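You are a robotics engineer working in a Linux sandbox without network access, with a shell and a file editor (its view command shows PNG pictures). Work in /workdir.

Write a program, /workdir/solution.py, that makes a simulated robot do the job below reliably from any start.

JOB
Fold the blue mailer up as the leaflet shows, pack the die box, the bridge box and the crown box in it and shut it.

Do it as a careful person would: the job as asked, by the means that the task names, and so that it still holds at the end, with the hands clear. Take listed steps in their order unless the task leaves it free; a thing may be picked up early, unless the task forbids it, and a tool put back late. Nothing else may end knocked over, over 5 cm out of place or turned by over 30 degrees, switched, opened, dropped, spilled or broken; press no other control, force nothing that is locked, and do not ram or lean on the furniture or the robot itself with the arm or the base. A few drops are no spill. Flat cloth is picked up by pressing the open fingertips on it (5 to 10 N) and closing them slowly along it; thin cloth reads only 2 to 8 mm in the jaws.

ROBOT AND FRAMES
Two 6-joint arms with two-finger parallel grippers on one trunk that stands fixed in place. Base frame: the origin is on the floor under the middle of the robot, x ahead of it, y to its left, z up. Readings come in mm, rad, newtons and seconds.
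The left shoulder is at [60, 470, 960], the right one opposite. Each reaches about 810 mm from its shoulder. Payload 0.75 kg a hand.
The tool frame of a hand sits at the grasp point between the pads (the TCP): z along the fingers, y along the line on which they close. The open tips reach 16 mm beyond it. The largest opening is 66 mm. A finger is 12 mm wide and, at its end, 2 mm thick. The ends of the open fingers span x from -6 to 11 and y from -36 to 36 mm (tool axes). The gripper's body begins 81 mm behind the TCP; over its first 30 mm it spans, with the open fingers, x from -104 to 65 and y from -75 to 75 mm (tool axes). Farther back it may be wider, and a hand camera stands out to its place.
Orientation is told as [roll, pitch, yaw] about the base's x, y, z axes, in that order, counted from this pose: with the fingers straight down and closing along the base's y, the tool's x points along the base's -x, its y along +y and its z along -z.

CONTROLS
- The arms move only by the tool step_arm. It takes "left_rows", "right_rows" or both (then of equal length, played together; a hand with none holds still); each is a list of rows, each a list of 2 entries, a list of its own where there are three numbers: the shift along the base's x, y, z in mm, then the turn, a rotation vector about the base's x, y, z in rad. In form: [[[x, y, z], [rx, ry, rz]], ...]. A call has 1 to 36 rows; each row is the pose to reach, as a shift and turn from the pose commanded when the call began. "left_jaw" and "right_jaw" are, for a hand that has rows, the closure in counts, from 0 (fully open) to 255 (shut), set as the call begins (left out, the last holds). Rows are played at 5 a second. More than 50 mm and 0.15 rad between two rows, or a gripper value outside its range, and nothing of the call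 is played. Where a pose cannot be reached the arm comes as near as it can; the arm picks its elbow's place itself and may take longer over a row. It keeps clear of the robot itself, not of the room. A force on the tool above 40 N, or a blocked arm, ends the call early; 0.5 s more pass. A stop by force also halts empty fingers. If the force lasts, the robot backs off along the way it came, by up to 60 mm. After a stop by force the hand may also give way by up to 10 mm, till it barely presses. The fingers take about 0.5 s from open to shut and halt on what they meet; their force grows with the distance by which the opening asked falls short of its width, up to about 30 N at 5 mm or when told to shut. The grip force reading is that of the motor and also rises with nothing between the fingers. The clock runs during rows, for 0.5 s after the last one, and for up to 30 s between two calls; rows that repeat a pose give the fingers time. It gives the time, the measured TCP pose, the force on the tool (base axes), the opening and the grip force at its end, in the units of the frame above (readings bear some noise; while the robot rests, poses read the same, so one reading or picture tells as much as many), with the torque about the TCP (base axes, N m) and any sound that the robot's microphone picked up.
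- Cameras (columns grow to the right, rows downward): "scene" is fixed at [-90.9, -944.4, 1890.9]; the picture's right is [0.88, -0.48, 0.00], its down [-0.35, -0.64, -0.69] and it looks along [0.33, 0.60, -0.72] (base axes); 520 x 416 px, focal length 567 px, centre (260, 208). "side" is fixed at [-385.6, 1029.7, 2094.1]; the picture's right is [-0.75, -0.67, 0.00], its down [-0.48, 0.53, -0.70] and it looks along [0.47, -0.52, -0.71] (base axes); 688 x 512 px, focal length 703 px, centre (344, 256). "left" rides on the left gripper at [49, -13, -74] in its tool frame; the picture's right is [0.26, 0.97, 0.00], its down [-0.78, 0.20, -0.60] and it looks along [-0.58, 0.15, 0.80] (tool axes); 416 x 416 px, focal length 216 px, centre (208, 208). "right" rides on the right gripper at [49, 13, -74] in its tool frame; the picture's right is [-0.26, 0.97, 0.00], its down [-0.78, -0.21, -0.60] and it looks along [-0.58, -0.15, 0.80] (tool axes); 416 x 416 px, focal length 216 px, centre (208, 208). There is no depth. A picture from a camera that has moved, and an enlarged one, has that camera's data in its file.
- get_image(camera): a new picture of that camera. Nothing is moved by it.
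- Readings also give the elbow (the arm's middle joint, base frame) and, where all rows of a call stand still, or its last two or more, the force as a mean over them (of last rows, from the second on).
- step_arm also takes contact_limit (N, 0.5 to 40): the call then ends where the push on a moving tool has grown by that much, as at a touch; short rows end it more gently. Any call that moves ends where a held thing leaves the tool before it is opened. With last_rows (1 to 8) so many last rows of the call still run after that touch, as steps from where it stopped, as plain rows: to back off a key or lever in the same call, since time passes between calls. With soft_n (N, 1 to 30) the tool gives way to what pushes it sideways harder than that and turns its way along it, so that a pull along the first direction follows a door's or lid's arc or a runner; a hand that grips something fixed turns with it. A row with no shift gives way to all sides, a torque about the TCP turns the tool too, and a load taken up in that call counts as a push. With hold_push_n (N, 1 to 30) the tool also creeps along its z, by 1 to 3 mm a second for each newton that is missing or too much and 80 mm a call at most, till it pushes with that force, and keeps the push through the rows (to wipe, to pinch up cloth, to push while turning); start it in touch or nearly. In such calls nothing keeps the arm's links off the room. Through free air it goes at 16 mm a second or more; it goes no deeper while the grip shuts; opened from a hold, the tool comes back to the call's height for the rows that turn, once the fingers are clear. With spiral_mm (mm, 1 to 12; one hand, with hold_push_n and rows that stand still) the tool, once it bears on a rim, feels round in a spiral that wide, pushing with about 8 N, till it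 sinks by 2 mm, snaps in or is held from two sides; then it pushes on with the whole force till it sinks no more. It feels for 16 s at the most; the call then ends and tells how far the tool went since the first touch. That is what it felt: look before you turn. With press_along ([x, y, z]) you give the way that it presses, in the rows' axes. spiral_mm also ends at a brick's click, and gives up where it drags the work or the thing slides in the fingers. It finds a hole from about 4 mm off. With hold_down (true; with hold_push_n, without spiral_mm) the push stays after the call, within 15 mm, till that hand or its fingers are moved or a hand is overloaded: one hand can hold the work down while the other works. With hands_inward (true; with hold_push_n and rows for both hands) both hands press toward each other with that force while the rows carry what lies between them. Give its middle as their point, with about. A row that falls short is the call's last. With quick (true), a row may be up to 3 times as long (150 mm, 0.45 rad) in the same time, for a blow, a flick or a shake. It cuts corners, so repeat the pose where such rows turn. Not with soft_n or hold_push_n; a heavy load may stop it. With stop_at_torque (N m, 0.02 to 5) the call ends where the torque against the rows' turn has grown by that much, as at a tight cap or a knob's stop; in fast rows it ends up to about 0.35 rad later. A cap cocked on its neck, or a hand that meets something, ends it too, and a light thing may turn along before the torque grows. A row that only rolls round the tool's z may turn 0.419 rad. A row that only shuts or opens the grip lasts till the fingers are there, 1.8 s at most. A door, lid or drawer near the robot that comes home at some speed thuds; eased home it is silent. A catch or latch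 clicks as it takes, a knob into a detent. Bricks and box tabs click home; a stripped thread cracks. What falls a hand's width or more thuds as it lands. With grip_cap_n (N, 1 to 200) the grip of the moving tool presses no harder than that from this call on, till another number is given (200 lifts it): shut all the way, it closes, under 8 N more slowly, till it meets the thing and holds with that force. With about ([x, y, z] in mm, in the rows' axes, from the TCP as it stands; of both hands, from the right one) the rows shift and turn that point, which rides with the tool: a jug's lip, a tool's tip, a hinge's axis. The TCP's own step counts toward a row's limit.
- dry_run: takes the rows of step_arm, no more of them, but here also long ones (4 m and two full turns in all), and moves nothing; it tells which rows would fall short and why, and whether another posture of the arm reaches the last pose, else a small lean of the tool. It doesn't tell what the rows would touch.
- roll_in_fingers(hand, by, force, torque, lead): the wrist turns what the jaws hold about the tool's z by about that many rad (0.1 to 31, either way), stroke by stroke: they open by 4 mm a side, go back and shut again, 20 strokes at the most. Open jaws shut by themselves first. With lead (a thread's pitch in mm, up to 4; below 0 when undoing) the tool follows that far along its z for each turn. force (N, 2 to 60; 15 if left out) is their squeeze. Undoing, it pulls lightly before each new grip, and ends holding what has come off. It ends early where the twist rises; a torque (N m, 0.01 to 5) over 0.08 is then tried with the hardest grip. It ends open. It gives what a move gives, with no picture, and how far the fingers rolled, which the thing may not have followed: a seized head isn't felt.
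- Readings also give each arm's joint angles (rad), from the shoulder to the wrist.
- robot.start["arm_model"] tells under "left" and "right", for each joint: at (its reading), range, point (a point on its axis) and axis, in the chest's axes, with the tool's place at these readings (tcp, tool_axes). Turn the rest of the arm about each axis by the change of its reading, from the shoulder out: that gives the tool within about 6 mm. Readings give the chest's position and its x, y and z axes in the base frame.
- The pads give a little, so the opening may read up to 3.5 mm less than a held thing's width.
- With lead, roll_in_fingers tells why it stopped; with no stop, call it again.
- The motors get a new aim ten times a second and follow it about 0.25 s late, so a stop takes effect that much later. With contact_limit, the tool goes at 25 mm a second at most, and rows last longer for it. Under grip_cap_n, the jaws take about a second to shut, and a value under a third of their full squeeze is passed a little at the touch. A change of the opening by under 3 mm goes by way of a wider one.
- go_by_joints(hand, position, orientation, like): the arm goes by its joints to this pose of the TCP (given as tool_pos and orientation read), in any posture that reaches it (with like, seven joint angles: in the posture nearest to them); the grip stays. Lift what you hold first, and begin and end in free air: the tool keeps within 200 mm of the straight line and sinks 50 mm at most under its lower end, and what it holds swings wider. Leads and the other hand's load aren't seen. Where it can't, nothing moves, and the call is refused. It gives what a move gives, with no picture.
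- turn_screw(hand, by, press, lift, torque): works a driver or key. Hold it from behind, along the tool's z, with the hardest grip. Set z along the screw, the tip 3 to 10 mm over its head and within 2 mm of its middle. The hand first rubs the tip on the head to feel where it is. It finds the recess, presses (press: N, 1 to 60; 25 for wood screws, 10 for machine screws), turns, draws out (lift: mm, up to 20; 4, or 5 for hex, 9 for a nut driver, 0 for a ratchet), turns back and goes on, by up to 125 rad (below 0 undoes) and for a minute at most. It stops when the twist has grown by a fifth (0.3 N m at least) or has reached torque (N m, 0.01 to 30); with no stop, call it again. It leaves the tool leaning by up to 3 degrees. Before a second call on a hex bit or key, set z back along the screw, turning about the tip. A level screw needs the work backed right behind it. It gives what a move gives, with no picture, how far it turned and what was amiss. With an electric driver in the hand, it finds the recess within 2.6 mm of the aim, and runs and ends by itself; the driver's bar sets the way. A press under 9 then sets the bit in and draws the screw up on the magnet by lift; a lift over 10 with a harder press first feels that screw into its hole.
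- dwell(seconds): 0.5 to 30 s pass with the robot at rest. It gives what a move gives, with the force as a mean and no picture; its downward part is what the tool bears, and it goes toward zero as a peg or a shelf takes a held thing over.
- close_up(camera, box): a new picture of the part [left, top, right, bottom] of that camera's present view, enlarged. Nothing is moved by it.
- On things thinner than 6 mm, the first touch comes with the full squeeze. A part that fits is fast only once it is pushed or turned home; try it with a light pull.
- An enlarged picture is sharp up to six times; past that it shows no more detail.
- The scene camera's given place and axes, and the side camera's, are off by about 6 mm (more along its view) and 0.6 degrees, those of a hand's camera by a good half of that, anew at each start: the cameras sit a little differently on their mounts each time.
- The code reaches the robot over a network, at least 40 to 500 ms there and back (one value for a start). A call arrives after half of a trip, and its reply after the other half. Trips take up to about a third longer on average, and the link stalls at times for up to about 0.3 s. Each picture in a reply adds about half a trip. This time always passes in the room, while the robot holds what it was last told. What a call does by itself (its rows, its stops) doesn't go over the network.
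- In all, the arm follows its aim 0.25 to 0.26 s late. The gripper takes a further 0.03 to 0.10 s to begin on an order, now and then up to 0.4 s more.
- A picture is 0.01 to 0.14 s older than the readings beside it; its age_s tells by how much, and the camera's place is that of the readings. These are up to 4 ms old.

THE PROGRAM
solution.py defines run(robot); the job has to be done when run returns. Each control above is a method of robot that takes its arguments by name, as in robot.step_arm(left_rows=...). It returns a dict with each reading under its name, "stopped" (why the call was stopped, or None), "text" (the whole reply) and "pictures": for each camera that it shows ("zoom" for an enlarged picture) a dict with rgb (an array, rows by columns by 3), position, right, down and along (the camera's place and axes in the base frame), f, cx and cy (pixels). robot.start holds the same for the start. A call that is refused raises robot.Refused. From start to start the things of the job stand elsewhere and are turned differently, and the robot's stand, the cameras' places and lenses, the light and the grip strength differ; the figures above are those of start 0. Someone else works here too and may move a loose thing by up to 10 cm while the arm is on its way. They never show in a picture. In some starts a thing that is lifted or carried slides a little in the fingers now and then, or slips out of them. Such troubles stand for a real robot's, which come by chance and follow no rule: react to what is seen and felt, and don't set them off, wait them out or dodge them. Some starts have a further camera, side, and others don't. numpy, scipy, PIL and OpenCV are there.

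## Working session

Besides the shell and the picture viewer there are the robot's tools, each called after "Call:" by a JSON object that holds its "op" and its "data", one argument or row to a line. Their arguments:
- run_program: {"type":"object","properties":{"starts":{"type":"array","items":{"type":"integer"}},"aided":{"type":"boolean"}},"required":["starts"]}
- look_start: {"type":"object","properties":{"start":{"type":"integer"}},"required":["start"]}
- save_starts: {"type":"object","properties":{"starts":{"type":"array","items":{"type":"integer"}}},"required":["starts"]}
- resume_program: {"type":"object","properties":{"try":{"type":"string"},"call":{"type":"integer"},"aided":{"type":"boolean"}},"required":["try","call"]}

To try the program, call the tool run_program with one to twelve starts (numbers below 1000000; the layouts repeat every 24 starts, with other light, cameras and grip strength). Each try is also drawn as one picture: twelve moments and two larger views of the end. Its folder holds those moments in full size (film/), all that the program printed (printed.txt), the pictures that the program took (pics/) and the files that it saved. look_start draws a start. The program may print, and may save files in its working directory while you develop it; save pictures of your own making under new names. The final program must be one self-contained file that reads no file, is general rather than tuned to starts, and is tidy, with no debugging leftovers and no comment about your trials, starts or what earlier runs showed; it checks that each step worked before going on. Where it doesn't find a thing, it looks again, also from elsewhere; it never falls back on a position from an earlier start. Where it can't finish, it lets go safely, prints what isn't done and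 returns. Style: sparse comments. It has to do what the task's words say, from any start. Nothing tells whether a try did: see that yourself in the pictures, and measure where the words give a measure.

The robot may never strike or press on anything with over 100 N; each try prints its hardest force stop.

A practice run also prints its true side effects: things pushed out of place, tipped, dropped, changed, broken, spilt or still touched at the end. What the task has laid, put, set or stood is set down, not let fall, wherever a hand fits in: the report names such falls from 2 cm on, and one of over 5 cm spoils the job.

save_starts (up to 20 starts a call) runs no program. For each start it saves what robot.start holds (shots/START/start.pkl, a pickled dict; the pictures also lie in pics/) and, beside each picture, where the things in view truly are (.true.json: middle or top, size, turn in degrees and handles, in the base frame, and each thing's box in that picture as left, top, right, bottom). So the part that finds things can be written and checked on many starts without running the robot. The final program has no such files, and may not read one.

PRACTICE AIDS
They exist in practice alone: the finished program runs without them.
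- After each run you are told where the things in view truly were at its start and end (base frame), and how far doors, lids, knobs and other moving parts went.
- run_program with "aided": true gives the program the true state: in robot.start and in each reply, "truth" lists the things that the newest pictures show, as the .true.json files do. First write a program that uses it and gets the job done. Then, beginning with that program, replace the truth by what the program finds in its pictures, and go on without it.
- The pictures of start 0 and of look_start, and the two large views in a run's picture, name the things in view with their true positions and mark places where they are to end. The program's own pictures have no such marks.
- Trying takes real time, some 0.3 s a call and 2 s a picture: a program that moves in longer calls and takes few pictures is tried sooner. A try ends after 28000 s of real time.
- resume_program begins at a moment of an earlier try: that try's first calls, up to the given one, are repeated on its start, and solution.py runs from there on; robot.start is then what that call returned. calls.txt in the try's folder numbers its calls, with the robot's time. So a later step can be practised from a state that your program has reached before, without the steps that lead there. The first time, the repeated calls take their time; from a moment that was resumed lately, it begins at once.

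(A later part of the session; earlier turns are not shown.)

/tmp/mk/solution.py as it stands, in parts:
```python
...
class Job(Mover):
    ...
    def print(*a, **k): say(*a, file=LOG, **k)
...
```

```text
truly, at the end (base frame, mm): blue mailer middle [358.0, 121.0, 741.0], turned -84.0 degrees; die box middle [375.0, 161.0, 753.0], turned -86.0 degrees; blue mailer inside top [362.0, 121.0, 743.0], turned -84.0 degrees; bridge box middle [335.0, 87.0, 752.0], turned 96.0 degrees; crown box middle [382.0, 96.0, 752.0], turned 93.0 degrees; folded teal shirt middle [478.0, 693.0, 769.0], turned -89.0 degrees; folded teal shirt middle [485.0, 696.0, 749.0], turned -91.0 degrees; dispatch board middle [338.0, -146.0, 742.0], turned 80.0 degrees; blue mailer left wall top middle [349.0, 205.0, 807.0], turned to 80.5 degrees (shut 90.0, open 0.0); blue mailer left back ear middle [384.0, 209.0, 775.0], turned to 89.5 degrees (shut 90.0, open 0.0); blue mailer left outer wall middle [349.0, 209.0, 774.0], turned to 89.6 degrees (shut 90.0, open 0.0); blue mailer left inner wall middle [349.0, 202.0, 776.0], turned to 98.7 degrees (shut 90.0, open 0.0); blue mailer left lid wing middle [359.0, 198.0, 780.0], turned to 90.3 degrees (shut 90.0, open 0.0); blue mailer left front ear middle [314.0, 201.0, 775.0], turned to 89.5 degrees (shut 90.0, open 0.0); blue mailer lid middle [367.0, 122.0, 804.0], turned to 98.6 degrees (shut 90.0, open 0.0)
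truly, parts that move: blue mailer right inner wall turns from 90 (shut) to 0 (open) degrees: 0 at the start, 0 to 109.7 on the way, 92 at the end; blue mailer front wall turns from 90 (shut) to 0 (open) degrees: 0 at the start, 0 to 88.6 on the way, 83.8 at the end; blue mailer right wall top turns from 90 (shut) to 0 (open) degrees: 0 at the start, -0.9 to 88.2 on the way, 87.4 at the end; blue mailer right front ear turns from 90 (shut) to 0 (open) degrees: -0 at the start, -135.2 to 159 on the way, 89.4 at the end; blue mailer right outer wall turns from 90 (shut) to 0 (open) degrees: -0 at the start, -1.8 to 91.7 on the way, 89.5 at the end; blue mailer left front ear turns from 90 (shut) to 0 (open) degrees: -0 at the start, -1 to 157.1 on the way, 89.5 at the end; blue mailer left outer wall turns from 90 (shut) to 0 (open) degrees: -0 at the start, -0.2 to 90.6 on the way, 89.6 at the end; blue mailer back wall turns from 90 (shut) to 0 (open) degrees: -0 at the start, -0.4 to 89.3 on the way, 83.8 at the end
push the board aside
raise the left back ear
fold the left back ear
bring the blank into place
raise the left inner wall
raise the left inner wall
raise the front wall
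fold the front wall
fold the left front ear
prop the front wall on its right ear
move the blank between the hands
fold the back wall
take the back wall into the right hand
fold the left outer wall
stand the back wall up
fold the left wall top
lock the left side
press the left side home
let go of the mailer
steady the mailer from the left
fold the right back ear
fold the right front ear
fold the right side
draw the mailer to the right hand
lock the right side
press the right side home
let go of the mailer
pack the die box
pack the bridge box
pack the crown box
bring the mailer into place for the lid
steady the mailer from the left
fold the tuck flap
fold the right wing
let go of the mailer
steady the mailer from the right
fold the left wing
let go of the mailer
shut the lid
press the lid home
push the board back
could not push the board back: the board was not found
push the board back
could not push the board back: the board was not found
push the board back
push the board back
push the board back
push the board back
the mailer is folded, packed and shut

start 1216: the program ran to its end; ended at 1132 s after 594 calls; force stops 1, the hardest at 40 N; side effects: none; picture: runs/120_start1216/film.png
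truly, at the start (base frame, mm): blue mailer middle [342.0, 73.0, 741.0], turned -102.0 degrees; die box middle [645.0, -190.0, 755.0], turned -90.0 degrees; blue mailer inside top [346.0, 72.0, 743.0], turned -102.0 degrees; bridge box middle [560.0, -182.0, 754.0], turned -96.0 degrees; crown box middle [480.0, -174.0, 754.0], turned -102.0 degrees; blue mailer left outer wall middle [367.0, 192.0, 741.0], turned to -0.0 degrees (shut 90.0, open 0.0); blue mailer front wall middle [255.0, 91.0, 741.0], turned to 0.0 degrees (shut 90.0, open 0.0); blue mailer left front ear middle [279.0, 199.0, 741.0], turned to -0.0 degrees (shut 90.0, open 0.0); blue mailer left wall top middle [374.0, 227.0, 741.0], turned to 0.0 degrees (shut 90.0, open 0.0); blue mailer left back ear middle [450.0, 163.0, 741.0], turned to 0.0 degrees (shut 90.0, open 0.0); blue mailer back wall middle [430.0, 55.0, 741.0], turned to -0.0 degrees (shut 90.0, open 0.0); blue mailer left inner wall middle [381.0, 261.0, 741.0], turned to 0.0 degrees (shut 90.0, open 0.0); blue mailer right outer wall middle [318.0, -45.0, 741.0], turned to -0.0 degrees (shut 90.0, open 0.0); blue mailer right front ear middle [234.0, -17.0, 741.0], turned to -0.0 degrees (shut 90.0, open 0.0); blue mailer right back ear middle [406.0, -52.0, 741.0], turned to 0.0 degrees (shut 90.0, open 0.0); blue mailer left lid wing middle [536.0, 137.0, 741.0], turned to 0.0 degrees (shut 90.0, open 0.0)
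truly, at the end (base frame, mm): blue mailer middle [361.0, 124.0, 741.0], turned -84.0 degrees; die box middle [373.0, 169.0, 753.0], turned -87.0 degrees; blue mailer inside top [365.0, 124.0, 743.0], turned -84.0 degrees; bridge box middle [335.0, 92.0, 752.0], turned -85.0 degrees; crown box middle [383.0, 101.0, 752.0], turned -84.0 degrees; folded teal shirt middle [479.0, 593.0, 769.0], turned -89.0 degrees; folded teal shirt middle [486.0, 596.0, 749.0], turned -91.0 degrees; blue mailer left wall top middle [352.0, 209.0, 807.0], turned to 86.4 degrees (shut 90.0, open 0.0); dispatch board middle [565.0, -182.0, 742.0], turned -96.0 degrees; blue mailer left outer wall middle [351.0, 212.0, 774.0], turned to 89.5 degrees (shut 90.0, open 0.0); blue mailer left back ear middle [386.0, 212.0, 775.0], turned to 89.4 degrees (shut 90.0, open 0.0); blue mailer left inner wall middle [352.0, 205.0, 775.0], turned to 93.0 degrees (shut 90.0, open 0.0); blue mailer left lid wing middle [362.0, 201.0, 780.0], turned to 92.0 degrees (shut 90.0, open 0.0); blue mailer left front ear middle [317.0, 205.0, 775.0], turned to 89.4 degrees (shut 90.0, open 0.0); blue mailer lid middle [369.0, 125.0, 804.0], turned to 98.2 degrees (shut 90.0, open 0.0)
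truly, parts that move: blue mailer left outer wall turns from 90 (shut) to 0 (open) degrees: -0 at the start, -0.2 to 90.5 on the way, 89.5 at the end; blue mailer front wall turns from 90 (shut) to 0 (open) degrees: 0 at the start, -0.1 to 89 on the way, 84.2 at the end; blue mailer left front ear turns from 90 (shut) to 0 (open) degrees: -0 at the start, -0.9 to 156.7 on the way, 89.4 at the end; blue mailer left wall top turns from 90 (shut) to 0 (open) degrees: 0 at the start, -0.9 to 88.9 on the way, 86.4 at the end; blue mailer left back ear turns from 90 (shut) to 0 (open) degrees: 0 at the start, 0 to 91 on the way, 89.4 at the end; blue mailer back wall turns from 90 (shut) to 0 (open) degrees: -0 at the start, -0.3 to 88.7 on the way, 84.2 at the end; blue mailer left inner wall turns from 90 (shut) to 0 (open) degrees: 0 at the start, 0 to 108.8 on the way, 93 at the end; blue mailer right outer wall turns from 90 (shut) to 0 (open) degrees: -0 at the start, -1.1 to 91.4 on the way, 89.5 at the end
raise the left back ear
fold the left back ear
bring the blank into place
raise the left inner wall
raise the left inner wall
raise the front wall
could not raise the front wall: a move was cut short: stopped in row 3 (left hand): the force on the tool passed its limit at 40 N (the readings are from after the stop); the commanded pose is now the measured one
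raise the front wall
fold the front wall
fold the left front ear
prop the front wall on its right ear
move the blank between the hands
fold the back wall
take the back wall into the right hand
fold the left outer wall
stand the back wall up
fold the left wall top
lock the left side
press the left side home
let go of the mailer
steady the mailer from the left
fold the right back ear
fold the right front ear
fold the right side
draw the mailer to the right hand
lock the right side
press the right side home
let go of the mailer
pack the die box
pack the bridge box
pack the crown box
bring the mailer into place for the lid
steady the mailer from the left
fold the tuck flap
fold the right wing
let go of the mailer
steady the mailer from the right
fold the left wing
let go of the mailer
shut the lid
press the lid home
the mailer is folded, packed and shut

start 1218: the program ran to its end; ended at 1044 s after 645 calls; force stops 0; side effects: none; picture: runs/120_start1218/film.png
truly, at the start (base frame, mm): blue mailer middle [397.0, 198.0, 741.0], turned -68.0 degrees; die box middle [341.0, -181.0, 755.0], turned 91.0 degrees; blue mailer inside top [401.0, 199.0, 743.0], turned -68.0 degrees; bridge box middle [426.0, -188.0, 754.0], turned 84.0 degrees; crown box middle [506.0, -196.0, 754.0], turned 78.0 degrees; blue mailer front wall middle [315.0, 164.0, 741.0], turned to 0.0 degrees (shut 90.0, open 0.0); blue mailer right outer wall middle [443.0, 86.0, 741.0], turned to -0.0 degrees (shut 90.0, open 0.0); blue mailer right front ear middle [358.0, 63.0, 741.0], turned to -0.0 degrees (shut 90.0, open 0.0); blue mailer back wall middle [480.0, 231.0, 741.0], turned to -0.0 degrees (shut 90.0, open 0.0); blue mailer right wall top middle [457.0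, 52.0, 741.0], turned to 0.0 degrees (shut 90.0, open 0.0); blue mailer right back ear middle [520.0, 129.0, 741.0], turned to 0.0 degrees (shut 90.0, open 0.0); blue mailer left outer wall middle [351.0, 310.0, 741.0], turned to -0.0 degrees (shut 90.0, open 0.0); blue mailer left front ear middle [275.0, 266.0, 741.0], turned to -0.0 degrees (shut 90.0, open 0.0); blue mailer right inner wall middle [470.0, 20.0, 741.0], turned to 0.0 degrees (shut 90.0, open 0.0); blue mailer left back ear middle [437.0, 333.0, 741.0], turned to 0.0 degrees (shut 90.0, open 0.0); blue mailer left wall top middle [338.0, 343.0, 741.0], turned to 0.0 degrees (shut 90.0, open 0.0)
truly, at the end (base frame, mm): blue mailer middle [361.0, 124.0, 741.0], turned -82.0 degrees; die box middle [377.0, 163.0, 753.0], turned -82.0 degrees; blue mailer inside top [365.0, 125.0, 743.0], turned -82.0 degrees; bridge box middle [341.0, 89.0, 752.0], turned 95.0 degrees; crown box middle [389.0, 101.0, 752.0], turned 97.0 degrees; folded teal shirt middle [529.0, 643.0, 769.0], turned -89.0 degrees; folded teal shirt middle [536.0, 646.0, 749.0], turned -91.0 degrees; dispatch board middle [421.0, -188.0, 742.0], turned 85.0 degrees; blue mailer left wall top middle [349.0, 209.0, 807.0], turned to 85.4 degrees (shut 90.0, open 0.0); blue mailer left back ear middle [384.0, 213.0, 775.0], turned to 89.4 degrees (shut 90.0, open 0.0); blue mailer left outer wall middle [349.0, 212.0, 774.0], turned to 89.5 degrees (shut 90.0, open 0.0); blue mailer left inner wall middle [350.0, 205.0, 775.0], turned to 93.9 degrees (shut 90.0, open 0.0); blue mailer left lid wing middle [360.0, 202.0, 780.0], turned to 90.4 degrees (shut 90.0, open 0.0); blue mailer left front ear middle [315.0, 204.0, 775.0],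 turned to 89.4 degrees (shut 90.0, open 0.0); blue mailer lid middle [369.0, 125.0, 804.0], turned to 98.4 degrees (shut 90.0, open 0.0)
truly, parts that move: blue mailer front wall turns from 90 (shut) to 0 (open) degrees: 0 at the start, 0 to 89.2 on the way, 84 at the end; blue mailer right outer wall turns from 90 (shut) to 0 (open) degrees: -0 at the start, -2 to 90.8 on the way, 89.5 at the end; blue mailer right front ear turns from 90 (shut) to 0 (open) degrees: -0 at the start, -134.9 to 160 on the way, 89.4 at the end; blue mailer back wall turns from 90 (shut) to 0 (open) degrees: -0 at the start, -0.3 to 88.7 on the way, 84 at the end; blue mailer right wall top turns from 90 (shut) to 0 (open) degrees: 0 at the start, -0.6 to 89.7 on the way, 88.8 at the end; blue mailer right back ear turns from 90 (shut) to 0 (open) degrees: 0 at the start, -1 to 170.1 on the way, 89.4 at the end; blue mailer left outer wall turns from 90 (shut) to 0 (open) degrees: -0 at the start, -0.1 to 90.8 on the way, 89.5 at the end; blue mailer left front ear turns from 90 (shut) to 0 (open) degrees: -0 at the start, -1.2 to 157.7 on the way, 89.4 at the end
raise the left back ear
fold the left back ear
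bring the blank into place
raise the left inner wall
raise the left inner wall
bring the blank into place
raise the front wall
raise the front wall
fold the front wall
bring the blank into place
fold the left front ear
prop the front wall on its right ear
move the blank between the hands
fold the back wall
take the back wall into the right hand
fold the left outer wall
stand the back wall up
fold the left wall top
lock the left side
press the left side home
let go of the mailer
steady the mailer from the left
fold the right back ear
fold the right front ear
fold the right side
draw the mailer to the right hand
lock the right side
draw the mailer to the right hand
lock the right side
press the right side home
let go of the mailer
pack the die box
pack the bridge box
pack the crown box
bring the mailer into place for the lid
steady the mailer from the left
fold the tuck flap
fold the right wing
let go of the mailer
steady the mailer from the right
fold the left wing
let go of the mailer
shut the lid
press the lid home
the mailer is folded, packed and shut

start 1220: the program ran to its end; ended at 985 s after 623 calls; force stops 2, the hardest at 40 N; side effects: none; picture: runs/120_start1220/film.png
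truly, at the start (base frame, mm): blue mailer middle [372.0, 223.0, 741.0], turned -63.0 degrees; die box middle [488.0, -110.0, 755.0], turned -63.0 degrees; blue mailer inside top [376.0, 225.0, 743.0], turned -63.0 degrees; bridge box middle [408.0, -140.0, 754.0], turned -69.0 degrees; crown box middle [334.0, -169.0, 754.0], turned -75.0 degrees; dispatch board middle [413.0, -138.0, 742.0], turned -69.0 degrees; blue mailer front wall middle [293.0, 183.0, 741.0], turned to 0.0 degrees (shut 90.0, open 0.0); blue mailer right outer wall middle [427.0, 115.0, 741.0], turned to -0.0 degrees (shut 90.0, open 0.0); blue mailer back wall middle [452.0, 263.0, 741.0], turned to -0.0 degrees (shut 90.0, open 0.0); blue mailer right front ear middle [343.0, 86.0, 741.0], turned to -0.0 degrees (shut 90.0, open 0.0); blue mailer right wall top middle [443.0, 83.0, 741.0], turned to 0.0 degrees (shut 90.0, open 0.0); blue mailer right back ear middle [500.0, 164.0, 741.0], turned to 0.0 degrees (shut 90.0, open 0.0); blue mailer left outer wall middle [318.0, 331.0, 741.0], turned to -0.0 degrees (shut 90.0, open 0.0); blue mailer left front ear middle [245.0, 282.0, 741.0], turned to -0.0 degrees (shut 90.0, open 0.0); blue mailer right inner wall middle [458.0, 51.0, 741.0], turned to 0.0 degrees (shut 90.0, open 0.0); blue mailer left back ear middle [402.0, 361.0, 741.0], turned to 0.0 degrees (shut 90.0, open 0.0)
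truly, at the end (base frame, mm): blue mailer middle [359.0, 128.0, 741.0], turned -83.0 degrees; die box middle [371.0, 163.0, 753.0], turned -83.0 degrees; blue mailer inside top [363.0, 129.0, 743.0], turned -83.0 degrees; bridge box middle [338.0, 94.0, 752.0], turned -84.0 degrees; crown box middle [387.0, 102.0, 752.0], turned -83.0 degrees; folded teal shirt middle [479.0, 643.0, 769.0], turned -89.0 degrees; folded teal shirt middle [486.0, 646.0, 749.0], turned -91.0 degrees; dispatch board middle [429.0, -165.0, 742.0], turned -63.0 degrees; blue mailer left wall top middle [348.0, 213.0, 807.0], turned to 85.3 degrees (shut 90.0, open 0.0); blue mailer left back ear middle [383.0, 217.0, 775.0], turned to 89.4 degrees (shut 90.0, open 0.0); blue mailer left outer wall middle [348.0, 216.0, 774.0], turned to 89.5 degrees (shut 90.0, open 0.0); blue mailer left inner wall middle [349.0, 209.0, 775.0], turned to 94.1 degrees (shut 90.0, open 0.0); blue mailer left lid wing middle [359.0, 206.0, 780.0], turned to 90.4 degrees (shut 90.0, open 0.0); blue mailer left front ear middle [314.0, 209.0, 775.0], turned to 89.4 degrees (shut 90.0, open 0.0); blue mailer lid middle [368.0, 129.0, 804.0], turned to 98.5 degrees (shut 90.0, open 0.0)
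truly, parts that move: blue mailer front wall turns from 90 (shut) to 0 (open) degrees: 0 at the start, 0 to 89.5 on the way, 83.9 at the end; blue mailer right outer wall turns from 90 (shut) to 0 (open) degrees: -0 at the start, -2.6 to 90.4 on the way, 89.5 at the end; blue mailer back wall turns from 90 (shut) to 0 (open) degrees: -0 at the start, -0.2 to 88.7 on the way, 83.9 at the end; blue mailer right front ear turns from 90 (shut) to 0 (open) degrees: -0 at the start, -134.8 to 163.3 on the way, 89.4 at the end; blue mailer right wall top turns from 90 (shut) to 0 (open) degrees: 0 at the start, -0.9 to 88.8 on the way, 87.6 at the end; blue mailer right back ear turns from 90 (shut) to 0 (open) degrees: 0 at the start, -0.8 to 171.4 on the way, 89.4 at the end; blue mailer left outer wall turns from 90 (shut) to 0 (open) degrees: -0 at the start, -0.2 to 90.6 on the way, 89.5 at the end; blue mailer left front ear turns from 90 (shut) to 0 (open) degrees: -0 at the start, -0.9 to 157.2 on the way, 89.4 at the end
push the board aside
raise the left back ear
could not raise the left back ear: a move was cut short: stopped in row 10 (left hand): the held thing left the tool; the commanded pose is now the measured one
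fold the left back ear
bring the blank into place
raise the left inner wall
raise the left inner wall
raise the front wall
could not raise the front wall: a move was cut short: stopped in row 1 (left hand): the force on the tool passed its limit at 40 N (the readings are from after the stop); the commanded pose is now the measured one
raise the front wall
raise the front wall
could not raise the front wall: a move was cut short: stopped in row 8 (left hand): the force on the tool passed its limit at 40 N (the readings are from after the stop); the commanded pose is now the measured one
fold the front wall
fold the left front ear
prop the front wall on its right ear
move the blank between the hands
fold the back wall
take the back wall into the right hand
fold the left outer wall
stand the back wall up
fold the left wall top
lock the left side
press the left side home
let go of the mailer
steady the mailer from the left
fold the right back ear
fold the right front ear
fold the right side
draw the mailer to the right hand
lock the right side
press the right side home
let go of the mailer
pack the die box
pack the bridge box
pack the crown box
bring the mailer into place for the lid
steady the mailer from the left
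fold the tuck flap
fold the right wing
let go of the mailer
steady the mailer from the right
fold the left wing
let go of the mailer
shut the lid
press the lid home
the mailer is folded, packed and shut

start 1222: the program ran to its end; ended at 1070 s after 609 calls; force stops 0; side effects: none; picture: runs/120_start1222/film.png
truly, at the start (base frame, mm): blue mailer middle [374.0, 163.0, 741.0], turned -80.0 degrees; die box middle [587.0, -188.0, 755.0], turned -87.0 degrees; blue mailer inside top [378.0, 164.0, 743.0], turned -80.0 degrees; bridge box middle [502.0, -182.0, 754.0], turned -94.0 degrees; crown box middle [422.0, -178.0, 754.0], turned -100.0 degrees; blue mailer front wall middle [286.0, 148.0, 741.0], turned to 0.0 degrees (shut 90.0, open 0.0); blue mailer right front ear middle [306.0, 40.0, 741.0], turned to -0.0 degrees (shut 90.0, open 0.0); blue mailer right inner wall middle [407.0, -26.0, 741.0], turned to 0.0 degrees (shut 90.0, open 0.0); blue mailer right wall top middle [401.0, 9.0, 741.0], turned to 0.0 degrees (shut 90.0, open 0.0); blue mailer left front ear middle [268.0, 257.0, 741.0], turned to -0.0 degrees (shut 90.0, open 0.0); blue mailer right outer wall middle [395.0, 44.0, 741.0], turned to -0.0 degrees (shut 90.0, open 0.0); dispatch board middle [507.0, -183.0, 742.0], turned -93.0 degrees; blue mailer left outer wall middle [353.0, 283.0, 741.0], turned to -0.0 degrees (shut 90.0, open 0.0); blue mailer back wall middle [461.0, 179.0, 741.0], turned to 0.0 degrees (shut 90.0, open 0.0); blue mailer left wall top middle [346.0, 318.0, 741.0], turned to 0.0 degrees (shut 90.0, open 0.0); blue mailer right back ear middle [479.0, 70.0, 741.0], turned to 0.0 degrees (shut 90.0, open 0.0)
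truly, at the end (base frame, mm): blue mailer middle [357.0, 133.0, 741.0], turned -84.0 degrees; die box middle [373.0, 170.0, 753.0], turned -84.0 degrees; blue mailer inside top [361.0, 134.0, 743.0], turned -84.0 degrees; bridge box middle [336.0, 100.0, 752.0], turned -85.0 degrees; crown box middle [384.0, 108.0, 752.0], turned 96.0 degrees; folded teal shirt middle [478.0, 593.0, 769.0], turned -89.0 degrees; folded teal shirt middle [485.0, 596.0, 749.0], turned -91.0 degrees; dispatch board middle [507.0, -183.0, 742.0], turned -93.0 degrees; blue mailer left wall top middle [348.0, 218.0, 807.0], turned to 86.8 degrees (shut 90.0, open 0.0); blue mailer left outer wall middle [348.0, 221.0, 774.0], turned to 89.5 degrees (shut 90.0, open 0.0); blue mailer left back ear middle [383.0, 222.0, 775.0], turned to 89.4 degrees (shut 90.0, open 0.0); blue mailer left inner wall middle [349.0, 214.0, 775.0], turned to 92.6 degrees (shut 90.0, open 0.0); blue mailer left lid wing middle [358.0, 211.0, 780.0], turned to 91.1 degrees (shut 90.0, open 0.0); blue mailer left front ear middle [314.0, 214.0, 775.0], turned to 89.4 degrees (shut 90.0, open 0.0); blue mailer lid middle [366.0, 134.0, 804.0], turned to 98.5 degrees (shut 90.0, open 0.0); blue mailer back wall middle [417.0, 140.0, 774.0], turned to 83.9 degrees (shut 90.0, open 0.0)
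truly, parts that move: blue mailer front wall turns from 90 (shut) to 0 (open) degrees: 0 at the start, 0 to 88.4 on the way, 83.9 at the end; blue mailer right front ear turns from 90 (shut) to 0 (open) degrees: -0 at the start, -134.6 to 157.3 on the way, 89.4 at the end; blue mailer right inner wall turns from 90 (shut) to 0 (open) degrees: 0 at the start, 0 to 109.5 on the way, 91.4 at the end; blue mailer right wall top turns from 90 (shut) to 0 (open) degrees: 0 at the start, -1.1 to 89.2 on the way, 87.9 at the end; blue mailer left front ear turns from 90 (shut) to 0 (open) degrees: -0 at the start, -1 to 157.9 on the way, 89.4 at the end; blue mailer right outer wall turns from 90 (shut) to 0 (open) degrees: -0 at the start, -1.9 to 90.8 on the way, 89.5 at the end; blue mailer left outer wall turns from 90 (shut) to 0 (open) degrees: -0 at the start, -0.1 to 90.7 on the way, 89.5 at the end; blue mailer back wall turns from 90 (shut) to 0 (open) degrees: 0 at the start, -0.1 to 88.6 on the way, 83.9 at the end
raise the left back ear
could not raise the left back ear: a move was cut short: stopped in row 10 (left hand): the held thing left the tool; the commanded pose is now the measured one
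fold the left back ear
bring the blank into place
raise the left inner wall
raise the left inner wall
raise the front wall
fold the front wall
fold the left front ear
prop the front wall on its right ear
move the blank between the hands
fold the back wall
take the back wall into the right hand
fold the left outer wall
stand the back wall up
fold the left wall top
lock the left side
press the left side home
let go of the mailer
steady the mailer from the left
fold the right back ear
fold the right front ear
fold the right side
draw the mailer to the right hand
lock the right side
lock the right side
press the right side home
let go of the mailer
pack the die box
pack the bridge box
pack the crown box
bring the mailer into place for the lid
steady the mailer from the left
fold the tuck flap
fold the right wing
let go of the mailer
steady the mailer from the right
fold the left wing
let go of the mailer
shut the lid
press the lid home
the mailer is folded, packed and shut

start 1223: the program ran to its end; ended at 957 s after 585 calls; force stops 0; side effects: none; picture: runs/120_start1223/film.png
truly, at the start (base frame, mm): blue mailer middle [340.0, 135.0, 741.0], turned -71.0 degrees; die box middle [330.0, -139.0, 755.0], turned 87.0 degrees; blue mailer inside top [344.0, 136.0, 743.0], turned -71.0 degrees; bridge box middle [413.0, -152.0, 754.0], turned 80.0 degrees; crown box middle [492.0, -165.0, 754.0], turned 74.0 degrees; blue mailer front wall middle [256.0, 106.0, 741.0], turned to 0.0 degrees (shut 90.0, open 0.0); blue mailer back wall middle [424.0, 163.0, 741.0], turned to -0.0 degrees (shut 90.0, open 0.0); blue mailer right outer wall middle [379.0, 20.0, 741.0], turned to -0.0 degrees (shut 90.0, open 0.0); blue mailer right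 front ear middle [292.0, 2.0, 741.0], turned to -0.0 degrees (shut 90.0, open 0.0); dispatch board middle [408.0, -151.0, 742.0], turned 81.0 degrees; blue mailer right back ear middle [458.0, 59.0, 741.0], turned to 0.0 degrees (shut 90.0, open 0.0); blue mailer left outer wall middle [301.0, 249.0, 741.0], turned to -0.0 degrees (shut 90.0, open 0.0); blue mailer right wall top middle [390.0, -14.0, 741.0], turned to 0.0 degrees (shut 90.0, open 0.0); blue mailer left front ear middle [222.0, 210.0, 741.0], turned to -0.0 degrees (shut 90.0, open 0.0); blue mailer left back ear middle [388.0, 267.0, 741.0], turned to 0.0 degrees (shut 90.0, open 0.0); blue mailer right inner wall middle [402.0, -47.0, 741.0], turned to 0.0 degrees (shut 90.0, open 0.0)
truly, at the end (base frame, mm): blue mailer middle [358.0, 133.0, 741.0], turned -84.0 degrees; die box middle [370.0, 175.0, 753.0], turned -83.0 degrees; blue mailer inside top [361.0, 133.0, 743.0], turned -84.0 degrees; bridge box middle [333.0, 100.0, 752.0], turned 94.0 degrees; crown box middle [379.0, 106.0, 752.0], turned 95.0 degrees; folded teal shirt middle [479.0, 643.0, 769.0], turned -89.0 degrees; folded teal shirt middle [486.0, 646.0, 749.0], turned -91.0 degrees; dispatch board middle [413.0, -170.0, 742.0], turned 89.0 degrees; blue mailer left wall top middle [349.0, 218.0, 807.0], turned to 86.1 degrees (shut 90.0, open 0.0); blue mailer left outer wall middle [349.0, 221.0, 774.0], turned to 89.5 degrees (shut 90.0, open 0.0); blue mailer left back ear middle [384.0, 221.0, 775.0], turned to 89.4 degrees (shut 90.0, open 0.0); blue mailer left inner wall middle [349.0, 214.0, 775.0], turned to 93.3 degrees (shut 90.0, open 0.0); blue mailer left lid wing middle [359.0, 210.0, 780.0], turned to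 90.5 degrees (shut 90.0, open 0.0); blue mailer left front ear middle [314.0, 214.0, 775.0], turned to 89.4 degrees (shut 90.0, open 0.0); blue mailer lid middle [366.0, 134.0, 804.0], turned to 98.3 degrees (shut 90.0, open 0.0)
truly, parts that move: blue mailer front wall turns from 90 (shut) to 0 (open) degrees: 0 at the start, 0 to 89.7 on the way, 84.1 at the end; blue mailer back wall turns from 90 (shut) to 0 (open) degrees: -0 at the start, -0.1 to 89.2 on the way, 84.1 at the end; blue mailer right outer wall turns from 90 (shut) to 0 (open) degrees: -0 at the start, -1.8 to 91.8 on the way, 89.5 at the end; blue mailer right front ear turns from 90 (shut) to 0 (open) degrees: -0 at the start, -134.7 to 160.4 on the way, 89.4 at the end; blue mailer right back ear turns from 90 (shut) to 0 (open) degrees: 0 at the start, -0.6 to 171.5 on the way, 89.4 at the end; blue mailer left outer wall turns from 90 (shut) to 0 (open) degrees: -0 at the start, -0.1 to 90.6 on the way, 89.5 at the end; blue mailer right wall top turns from 90 (shut) to 0 (open) degrees: 0 at the start, -1 to 90 on the way, 89.9 at the end; blue mailer left front ear turns from 90 (shut) to 0 (open) degrees: -0 at the start, -1 to 157.1 on the way, 89.4 at the end
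push the board aside
raise the left back ear
fold the left back ear
bring the blank into place
raise the left inner wall
raise the left inner wall
raise the front wall
fold the front wall
fold the left front ear
prop the front wall on its right ear
move the blank between the hands
fold the back wall
take the back wall into the right hand
fold the left outer wall
stand the back wall up
fold the left wall top
lock the left side
press the left side home
let go of the mailer
steady the mailer from the left
fold the right back ear
fold the right front ear
fold the right side
draw the mailer to the right hand
lock the right side
press the right side home
let go of the mailer
pack the die box
pack the bridge box
pack the crown box
bring the mailer into place for the lid
steady the mailer from the left
fold the tuck flap
fold the right wing
let go of the mailer
steady the mailer from the right
fold the left wing
let go of the mailer
shut the lid
press the lid home
the mailer is folded, packed and shut
```

```bash
cd /workdir; cp solution.py final_run120.py; ls runs/120_start1200; python - <<'EOF'
import glob,json,os
fs=sorted(glob.glob('/workdir/runs/120_start1200/pics/*.png'),key=lambda f:int(os.path.basename(f).split('_')[0]))
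print(len(fs)); print([os.path.basename(f)[:-4] for f in fs[:45]]); print([os.path.basename(f)[:-4] for f in fs[-90:]])
EOF
tail -n 175 runs/120_start1200/calls.txt | awk '{printf "%s:%s ", $1, substr($4,1,4)}'
```

```text
calls.txt
film
film.png
pics
printed.txt
solution.py
169
['000_scene', '000_left', '000_right', '000_side', '004_scene', '005_side', '006_left', '009_left', '010_right', '012_left', '013_right', '016_left', '017_right', '020_left', '021_right', '024_left', '025_right', '028_zoom', '029_zoom', '030_zoom', '031_zoom', '034_right', '035_zoom', '036_zoom', '038_right', '041_zoom', '042_zoom', '043_left', '070_zoom', '071_zoom', '074_right', '076_zoom', '077_zoom', '078_left', '103_zoom', '104_zoom', '106_right', '109_zoom', '110_zoom', '111_left', '127_zoom', '128_zoom', '129_left', '146_zoom', '147_zoom']
['375_zoom', '376_zoom', '377_left', '380_zoom', '381_zoom', '382_left', '400_zoom', '401_zoom', '402_left', '421_zoom', '422_zoom', '423_left', '433_zoom', '434_zoom', '435_left', '443_zoom', '444_zoom', '445_right', '454_zoom', '455_zoom', '456_right', '464_zoom', '465_zoom', '466_right', '473_zoom', '474_zoom', '475_right', '491_zoom', '492_zoom', '493_right', '496_zoom', '497_zoom', '498_right', '519_zoom', '520_zoom', '521_right', '532_zoom', '533_zoom', '534_right', '541_zoom', '542_zoom', '543_left', '546_zoom', '547_zoom', '548_right', '559_zoom', '560_zoom', '561_left', '565_zoom', '566_zoom', '567_right', '580_zoom', '581_zoom', '582_left', '585_zoom', '586_zoom', '587_right', '600_zoom', '601_zoom', '602_left', '605_zoom', '606_zoom', '607_right', '618_zoom', '619_zoom', '620_left', '623_zoom', '624_zoom', '625_right', '636_zoom', '637_zoom', '638_left', '642_zoom', '643_zoom', '644_right', '655_zoom', '656_zoom', '657_left', '660_zoom', '661_zoom',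 '662_right', '673_zoom', '674_zoom', '675_left', '678_zoom', '679_zoom', '680_right', '693_zoom', '694_zoom', '695_left']
467:step 468:clos 469:clos 470:get_ 471:step 472:step 473:step 474:step 475:step 476:step 477:step 478:step 479:step 480:clos 481:clos 482:get_ 483:step 484:step 485:step 486:step 487:step 488:step 489:clos 490:clos 491:get_ 492:step 493:step 494:clos 495:clos 496:get_ 497:step 498:step 499:step 500:step 501:step 502:step 503:step 504:step 505:step 506:step 507:clos 508:clos 509:get_ 510:step 511:step 512:clos 513:clos 514:get_ 515:step 516:step 517:step 518:step 519:step 520:step 521:step 522:step 523:step 524:step 525:step 526:step 527:clos 528:clos 529:get_ 530:step 531:step 532:clos 533:clos 534:get_ 535:step 536:step 537:step 538:step 539:step 540:step 541:step 542:step 543:step 544:step 545:step 546:clos 547:clos 548:get_ 549:step 550:step 551:clos 552:clos 553:get_ 554:step 555:step 556:step 557:step 558:step 559:step 560:step 561:step 562:step 563:step 564:clos 565:clos 566:get_ 567:step 568:step 569:clos 570:clos 571:get_ 572:step 573:step 574:step 575:step 576:step 577:step 578:step 579:step 580:step 581:step 582:clos 583:clos 584:get_ 585:step 586:step 587:clos 588:clos 589:get_ 590:step 591:step 592:step 593:step 594:step 595:step 596:step 597:step 598:step 599:step 600:clos 601:clos 602:get_ 603:step 604:step 605:clos 606:clos 607:get_ 608:step 609:step 610:step 611:step 612:step 613:step 614:step 615:step 616:step 617:step 618:clos 619:clos 620:get_ 621:step 622:step 623:clos 624:clos 625:get_ 626:step 627:go_b 628:step 629:step 630:step 631:step 632:step 633:step 634:step 635:step 636:step 637:clos 638:clos 639:get_ 640:step 641:step 
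```

View /workdir/runs/120_start1200/film.png

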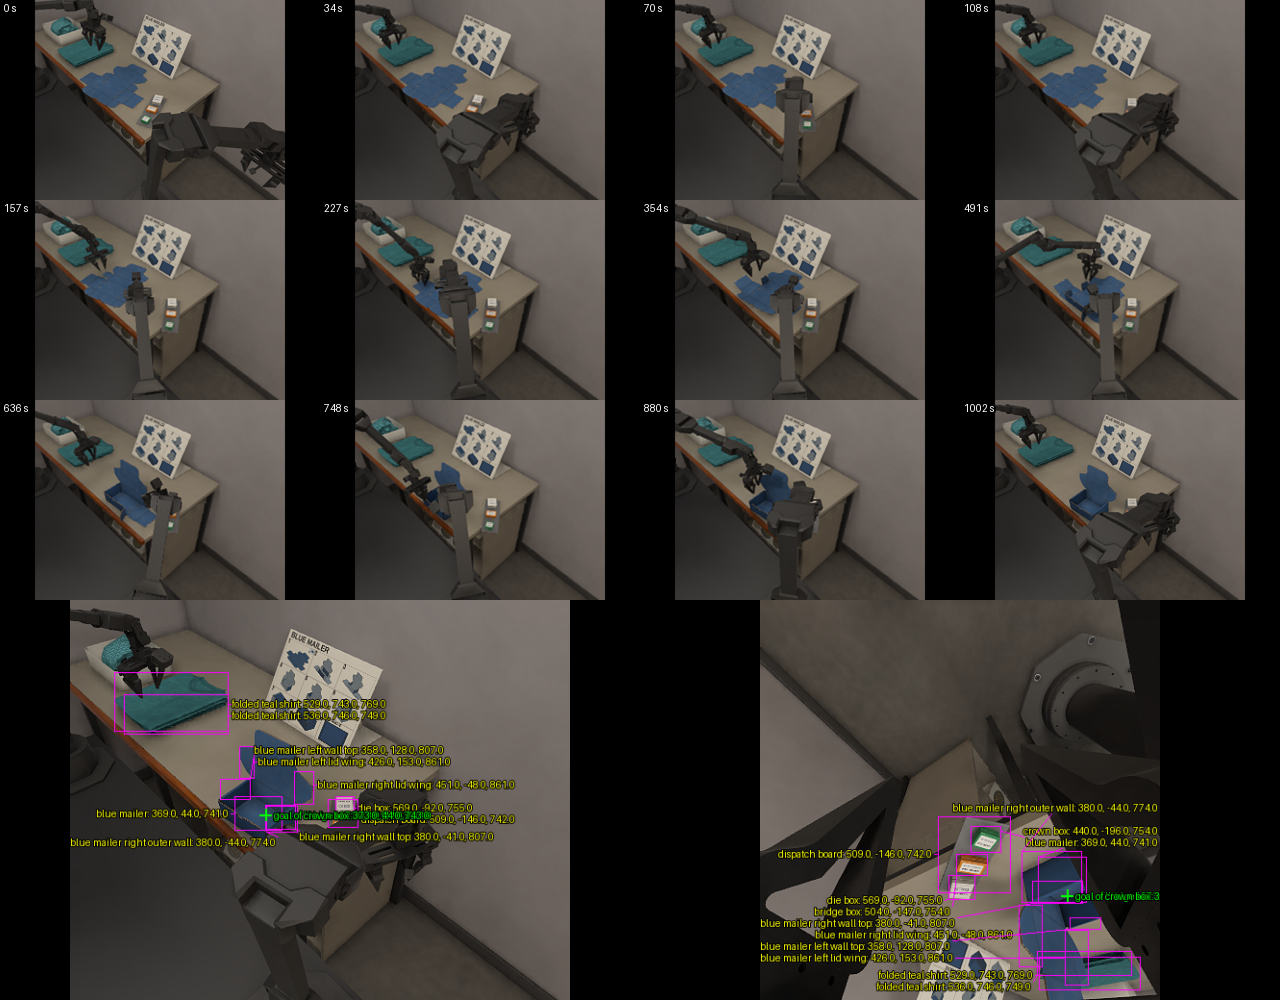

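```bash
cd /workdir && sed -n 1,11p src/boxes.py; sed -n 49,95p src/boxes.py; sed -n 1,32p src/pack.py; grep -n "class View" -A22 src/vision.py; cat runs/120_start1200/pics/030_zoom.json
```

```text
# ---------------------------------------------------------------- the other things
# name: size, the patch that marks its top, and how that stands out, from the logarithms of red, green and blue
KINDS = {
    'die box': ((50, 62, 20), (49, 61), lambda r, g, b: np.minimum(np.minimum(r, g), b) / 0.25),
    'bridge box': ((56, 38, 18), (46, 27.5), lambda r, g, b: (b - r) / 0.3),
    'crown box': ((40, 40, 18), (32, 29), lambda r, g, b: (np.maximum(r, b) - g) / 0.14),
    'board': ((85, 240, 5), (85, 240), lambda r, g, b: (b - 2 * r) / 0.15),
}
BOXES = list(KINDS)[:3]



    best = -1, None
    for yaw in yaws:
        spun = cv2.warpAffine(image, cv2.getRotationMatrix2D((half, half), -np.degrees(yaw), 1), image.shape)
        down, across = (np.nan_to_num(np.tanh(np.roll(spun, -span, k) - np.roll(spun, span, k))) for k in (0, 1))
        down, across = cv2.blur(down, (int(1.7 * b) | 1, 1)), cv2.blur(across, (1, int(1.7 * a) | 1))
        sides = np.array([shifted(down, -a, 0), -shifted(down, a, 0), shifted(across, 0, -b), -shifted(across, 0, b)])
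        score = (sides.sum(0) + sides.min(0)) / 5 * near
        at = np.unravel_index(score.argmax(), score.shape)
        if score[at] > best[0]:
            best = score[at], Block(name, centre + turn(yaw * UP) @ np.r_[(np.array(at) - half) * step, 0], yaw)
    return best


def spot(name, views, centre, radius):
    """Searches the views for a block that stands level with centre."""
    step, found = 3.5 if name == 'board' else 1.7, [(0, None)]
    for view in views:
        _, rough = match(name, view, centre, radius, step, np.radians(np.arange(0, 180, 4 if name == 'board' else 7.5)))
        found.append(match(name, view, rough.p, 3 * step, step / 3, rough.yaw + np.radians(np.arange(-5, 5.1, 0.7))))
    score, block = max(found, key=lambda entry: entry[0])
    return block if score > (0.55 if name == 'board' else 0.72) else None


def table_edges(views, blank):
    """The bounds of the bare table: x toward the robot, x behind the blank, y to the right."""
    centre, half, step = np.array([450, 50, TABLE]), 110, 4
    x, y = centre[:2, None] + np.arange(-half, half + 1) * step
    beside = cdist(np.stack(np.broadcast_arrays(x[:, None], y), -1).reshape(-1, 2), blank.cloud()[::3, :2]).min(1)
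    beside = beside.reshape(len(x), len(y))
    votes = 0
    for view in views:
        colours, hidden = from_above(view, centre, half, step)
        looks = np.stack([colours[..., 0] - colours[..., 2], colours[..., 1]], -1)
        sample = ~hidden & (beside > 15) & (beside < 60) & (x[:, None] > blank.p[0])
        if sample.sum() > 150:
            warmth, light = (looks - np.median(looks[sample], 0)).transpose(2, 0, 1)
            votes = votes + np.where((np.abs(warmth) < 0.09) & (light > -0.35), 1, -1) * (~hidden & (beside > 12))
    along = votes[:, np.abs(y - 150) < 270].sum(1)
    near = x[np.cumsum(along[x < blank.p[0]]).argmin()]
    far = x[np.cumsum(votes[:, np.abs(y - 170) < 90].sum(1) * (x > blank.p[0])).argmax()]
    right = y[np.cumsum(votes[(x > near + 10) & (x < near + 420)].sum(0)[y < 0]).argmin()]
    return near - 8, max(far, blank.cloud()[:, 0].max()), right
# ---------------------------------------------------------------- packing
# Staggered, so that the fingers round one box miss the others, and clear of where the wings and the tuck flap go.
SEATS = {'die box': (19, 33), 'bridge box': (-26, -30), 'crown box': (24, -28)}


class Packer(Folder):
    def inside(self, p):
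        u, v, _ = np.abs(self.mailer.local(p))
        return u < HALF_U and v < HALF_V

    def floor(self, name, p):
        """The point under p on which this block would stand."""
        board = self.blocks.get('board')
        if name == 'board':
            height = 0
        elif self.inside(p):
            height = CARD
        else:
            height = KINDS['board'][0][2] * (not board or board.gap(p[None]) < 0)
        return np.r_[p[:2], TABLE + height]

    def notice(self, name, views, near, radius):
        block = spot(name, views, self.floor(name, near), radius)
        if block and block.p[2] != self.floor(name, block.p)[2]:
            block = spot(name, views, self.floor(name, block.p), 12) or block
        if block:
            before = self.blocks.get(name, block).yaw
            alike = np.pi / 2 if block.size[0] == block.size[1] else np.pi
            self.blocks[name] = Block(name, block.p, before + (block.yaw - before + alike / 2) % alike - alike / 2)
            self.spotted(self.blocks[name])
            return self.blocks[name]

4:class View:
5-    """A picture, its camera's pose, and how unsure that pose is (6 x 6: shift, turn)."""
6-
7-    def __init__(self, picture):
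8-        self.rgb = np.asarray(picture['rgb'])
9-        self.f, self.cx, self.cy = picture['f'], picture['cx'], picture['cy']
10-        self.p = np.array(picture['position'], float)
11-        axes = np.column_stack([picture['right'], picture['down'], picture['along']])
12-        self.R = Rotation.from_matrix(axes).as_matrix()
13-        self.cov = np.diag([6.0] * 3 + [0.01] * 3) ** 2
14-        self.height, self.width = self.rgb.shape[:2]
15-        r, g, b = cv2.GaussianBlur(self.rgb.astype(np.float32), (0, 0), 0.7).transpose(2, 0, 1)
16-        plain = (b < 1.1 * r) & (b > 0.6 * r) & (g > 45)
17-        ratio = np.median(b[plain] / r[plain]) if plain.sum() > 500 else 0.85
18-        self.blue = b - ratio * r
19-        self.tint = self.blue / (b + 8) * np.clip((b - 1.02 * g) / (0.12 * b + 1), 0, 1)
20-        self.dim = g < 0.75 * np.percentile(g, 85)
21-        self.cover([])
22-
23-    def cover(self, balls):
24-        """Marks what the arms may hide; they are given as groups of balls: centres and radius."""
25-        mask = np.zeros(self.tint.shape, np.uint8)
26-        for centres, radius in balls:
{"position": [-489.2, -1095.7, 2089.0], "right": [0.7483, -0.6634, 0.0], "down": [-0.433, -0.4885, -0.7575], "along": [0.5025, 0.5669, -0.6528], "f": 1885.4, "cx": 287.7, "cy": 136.7, "age_s": 0.077}
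```

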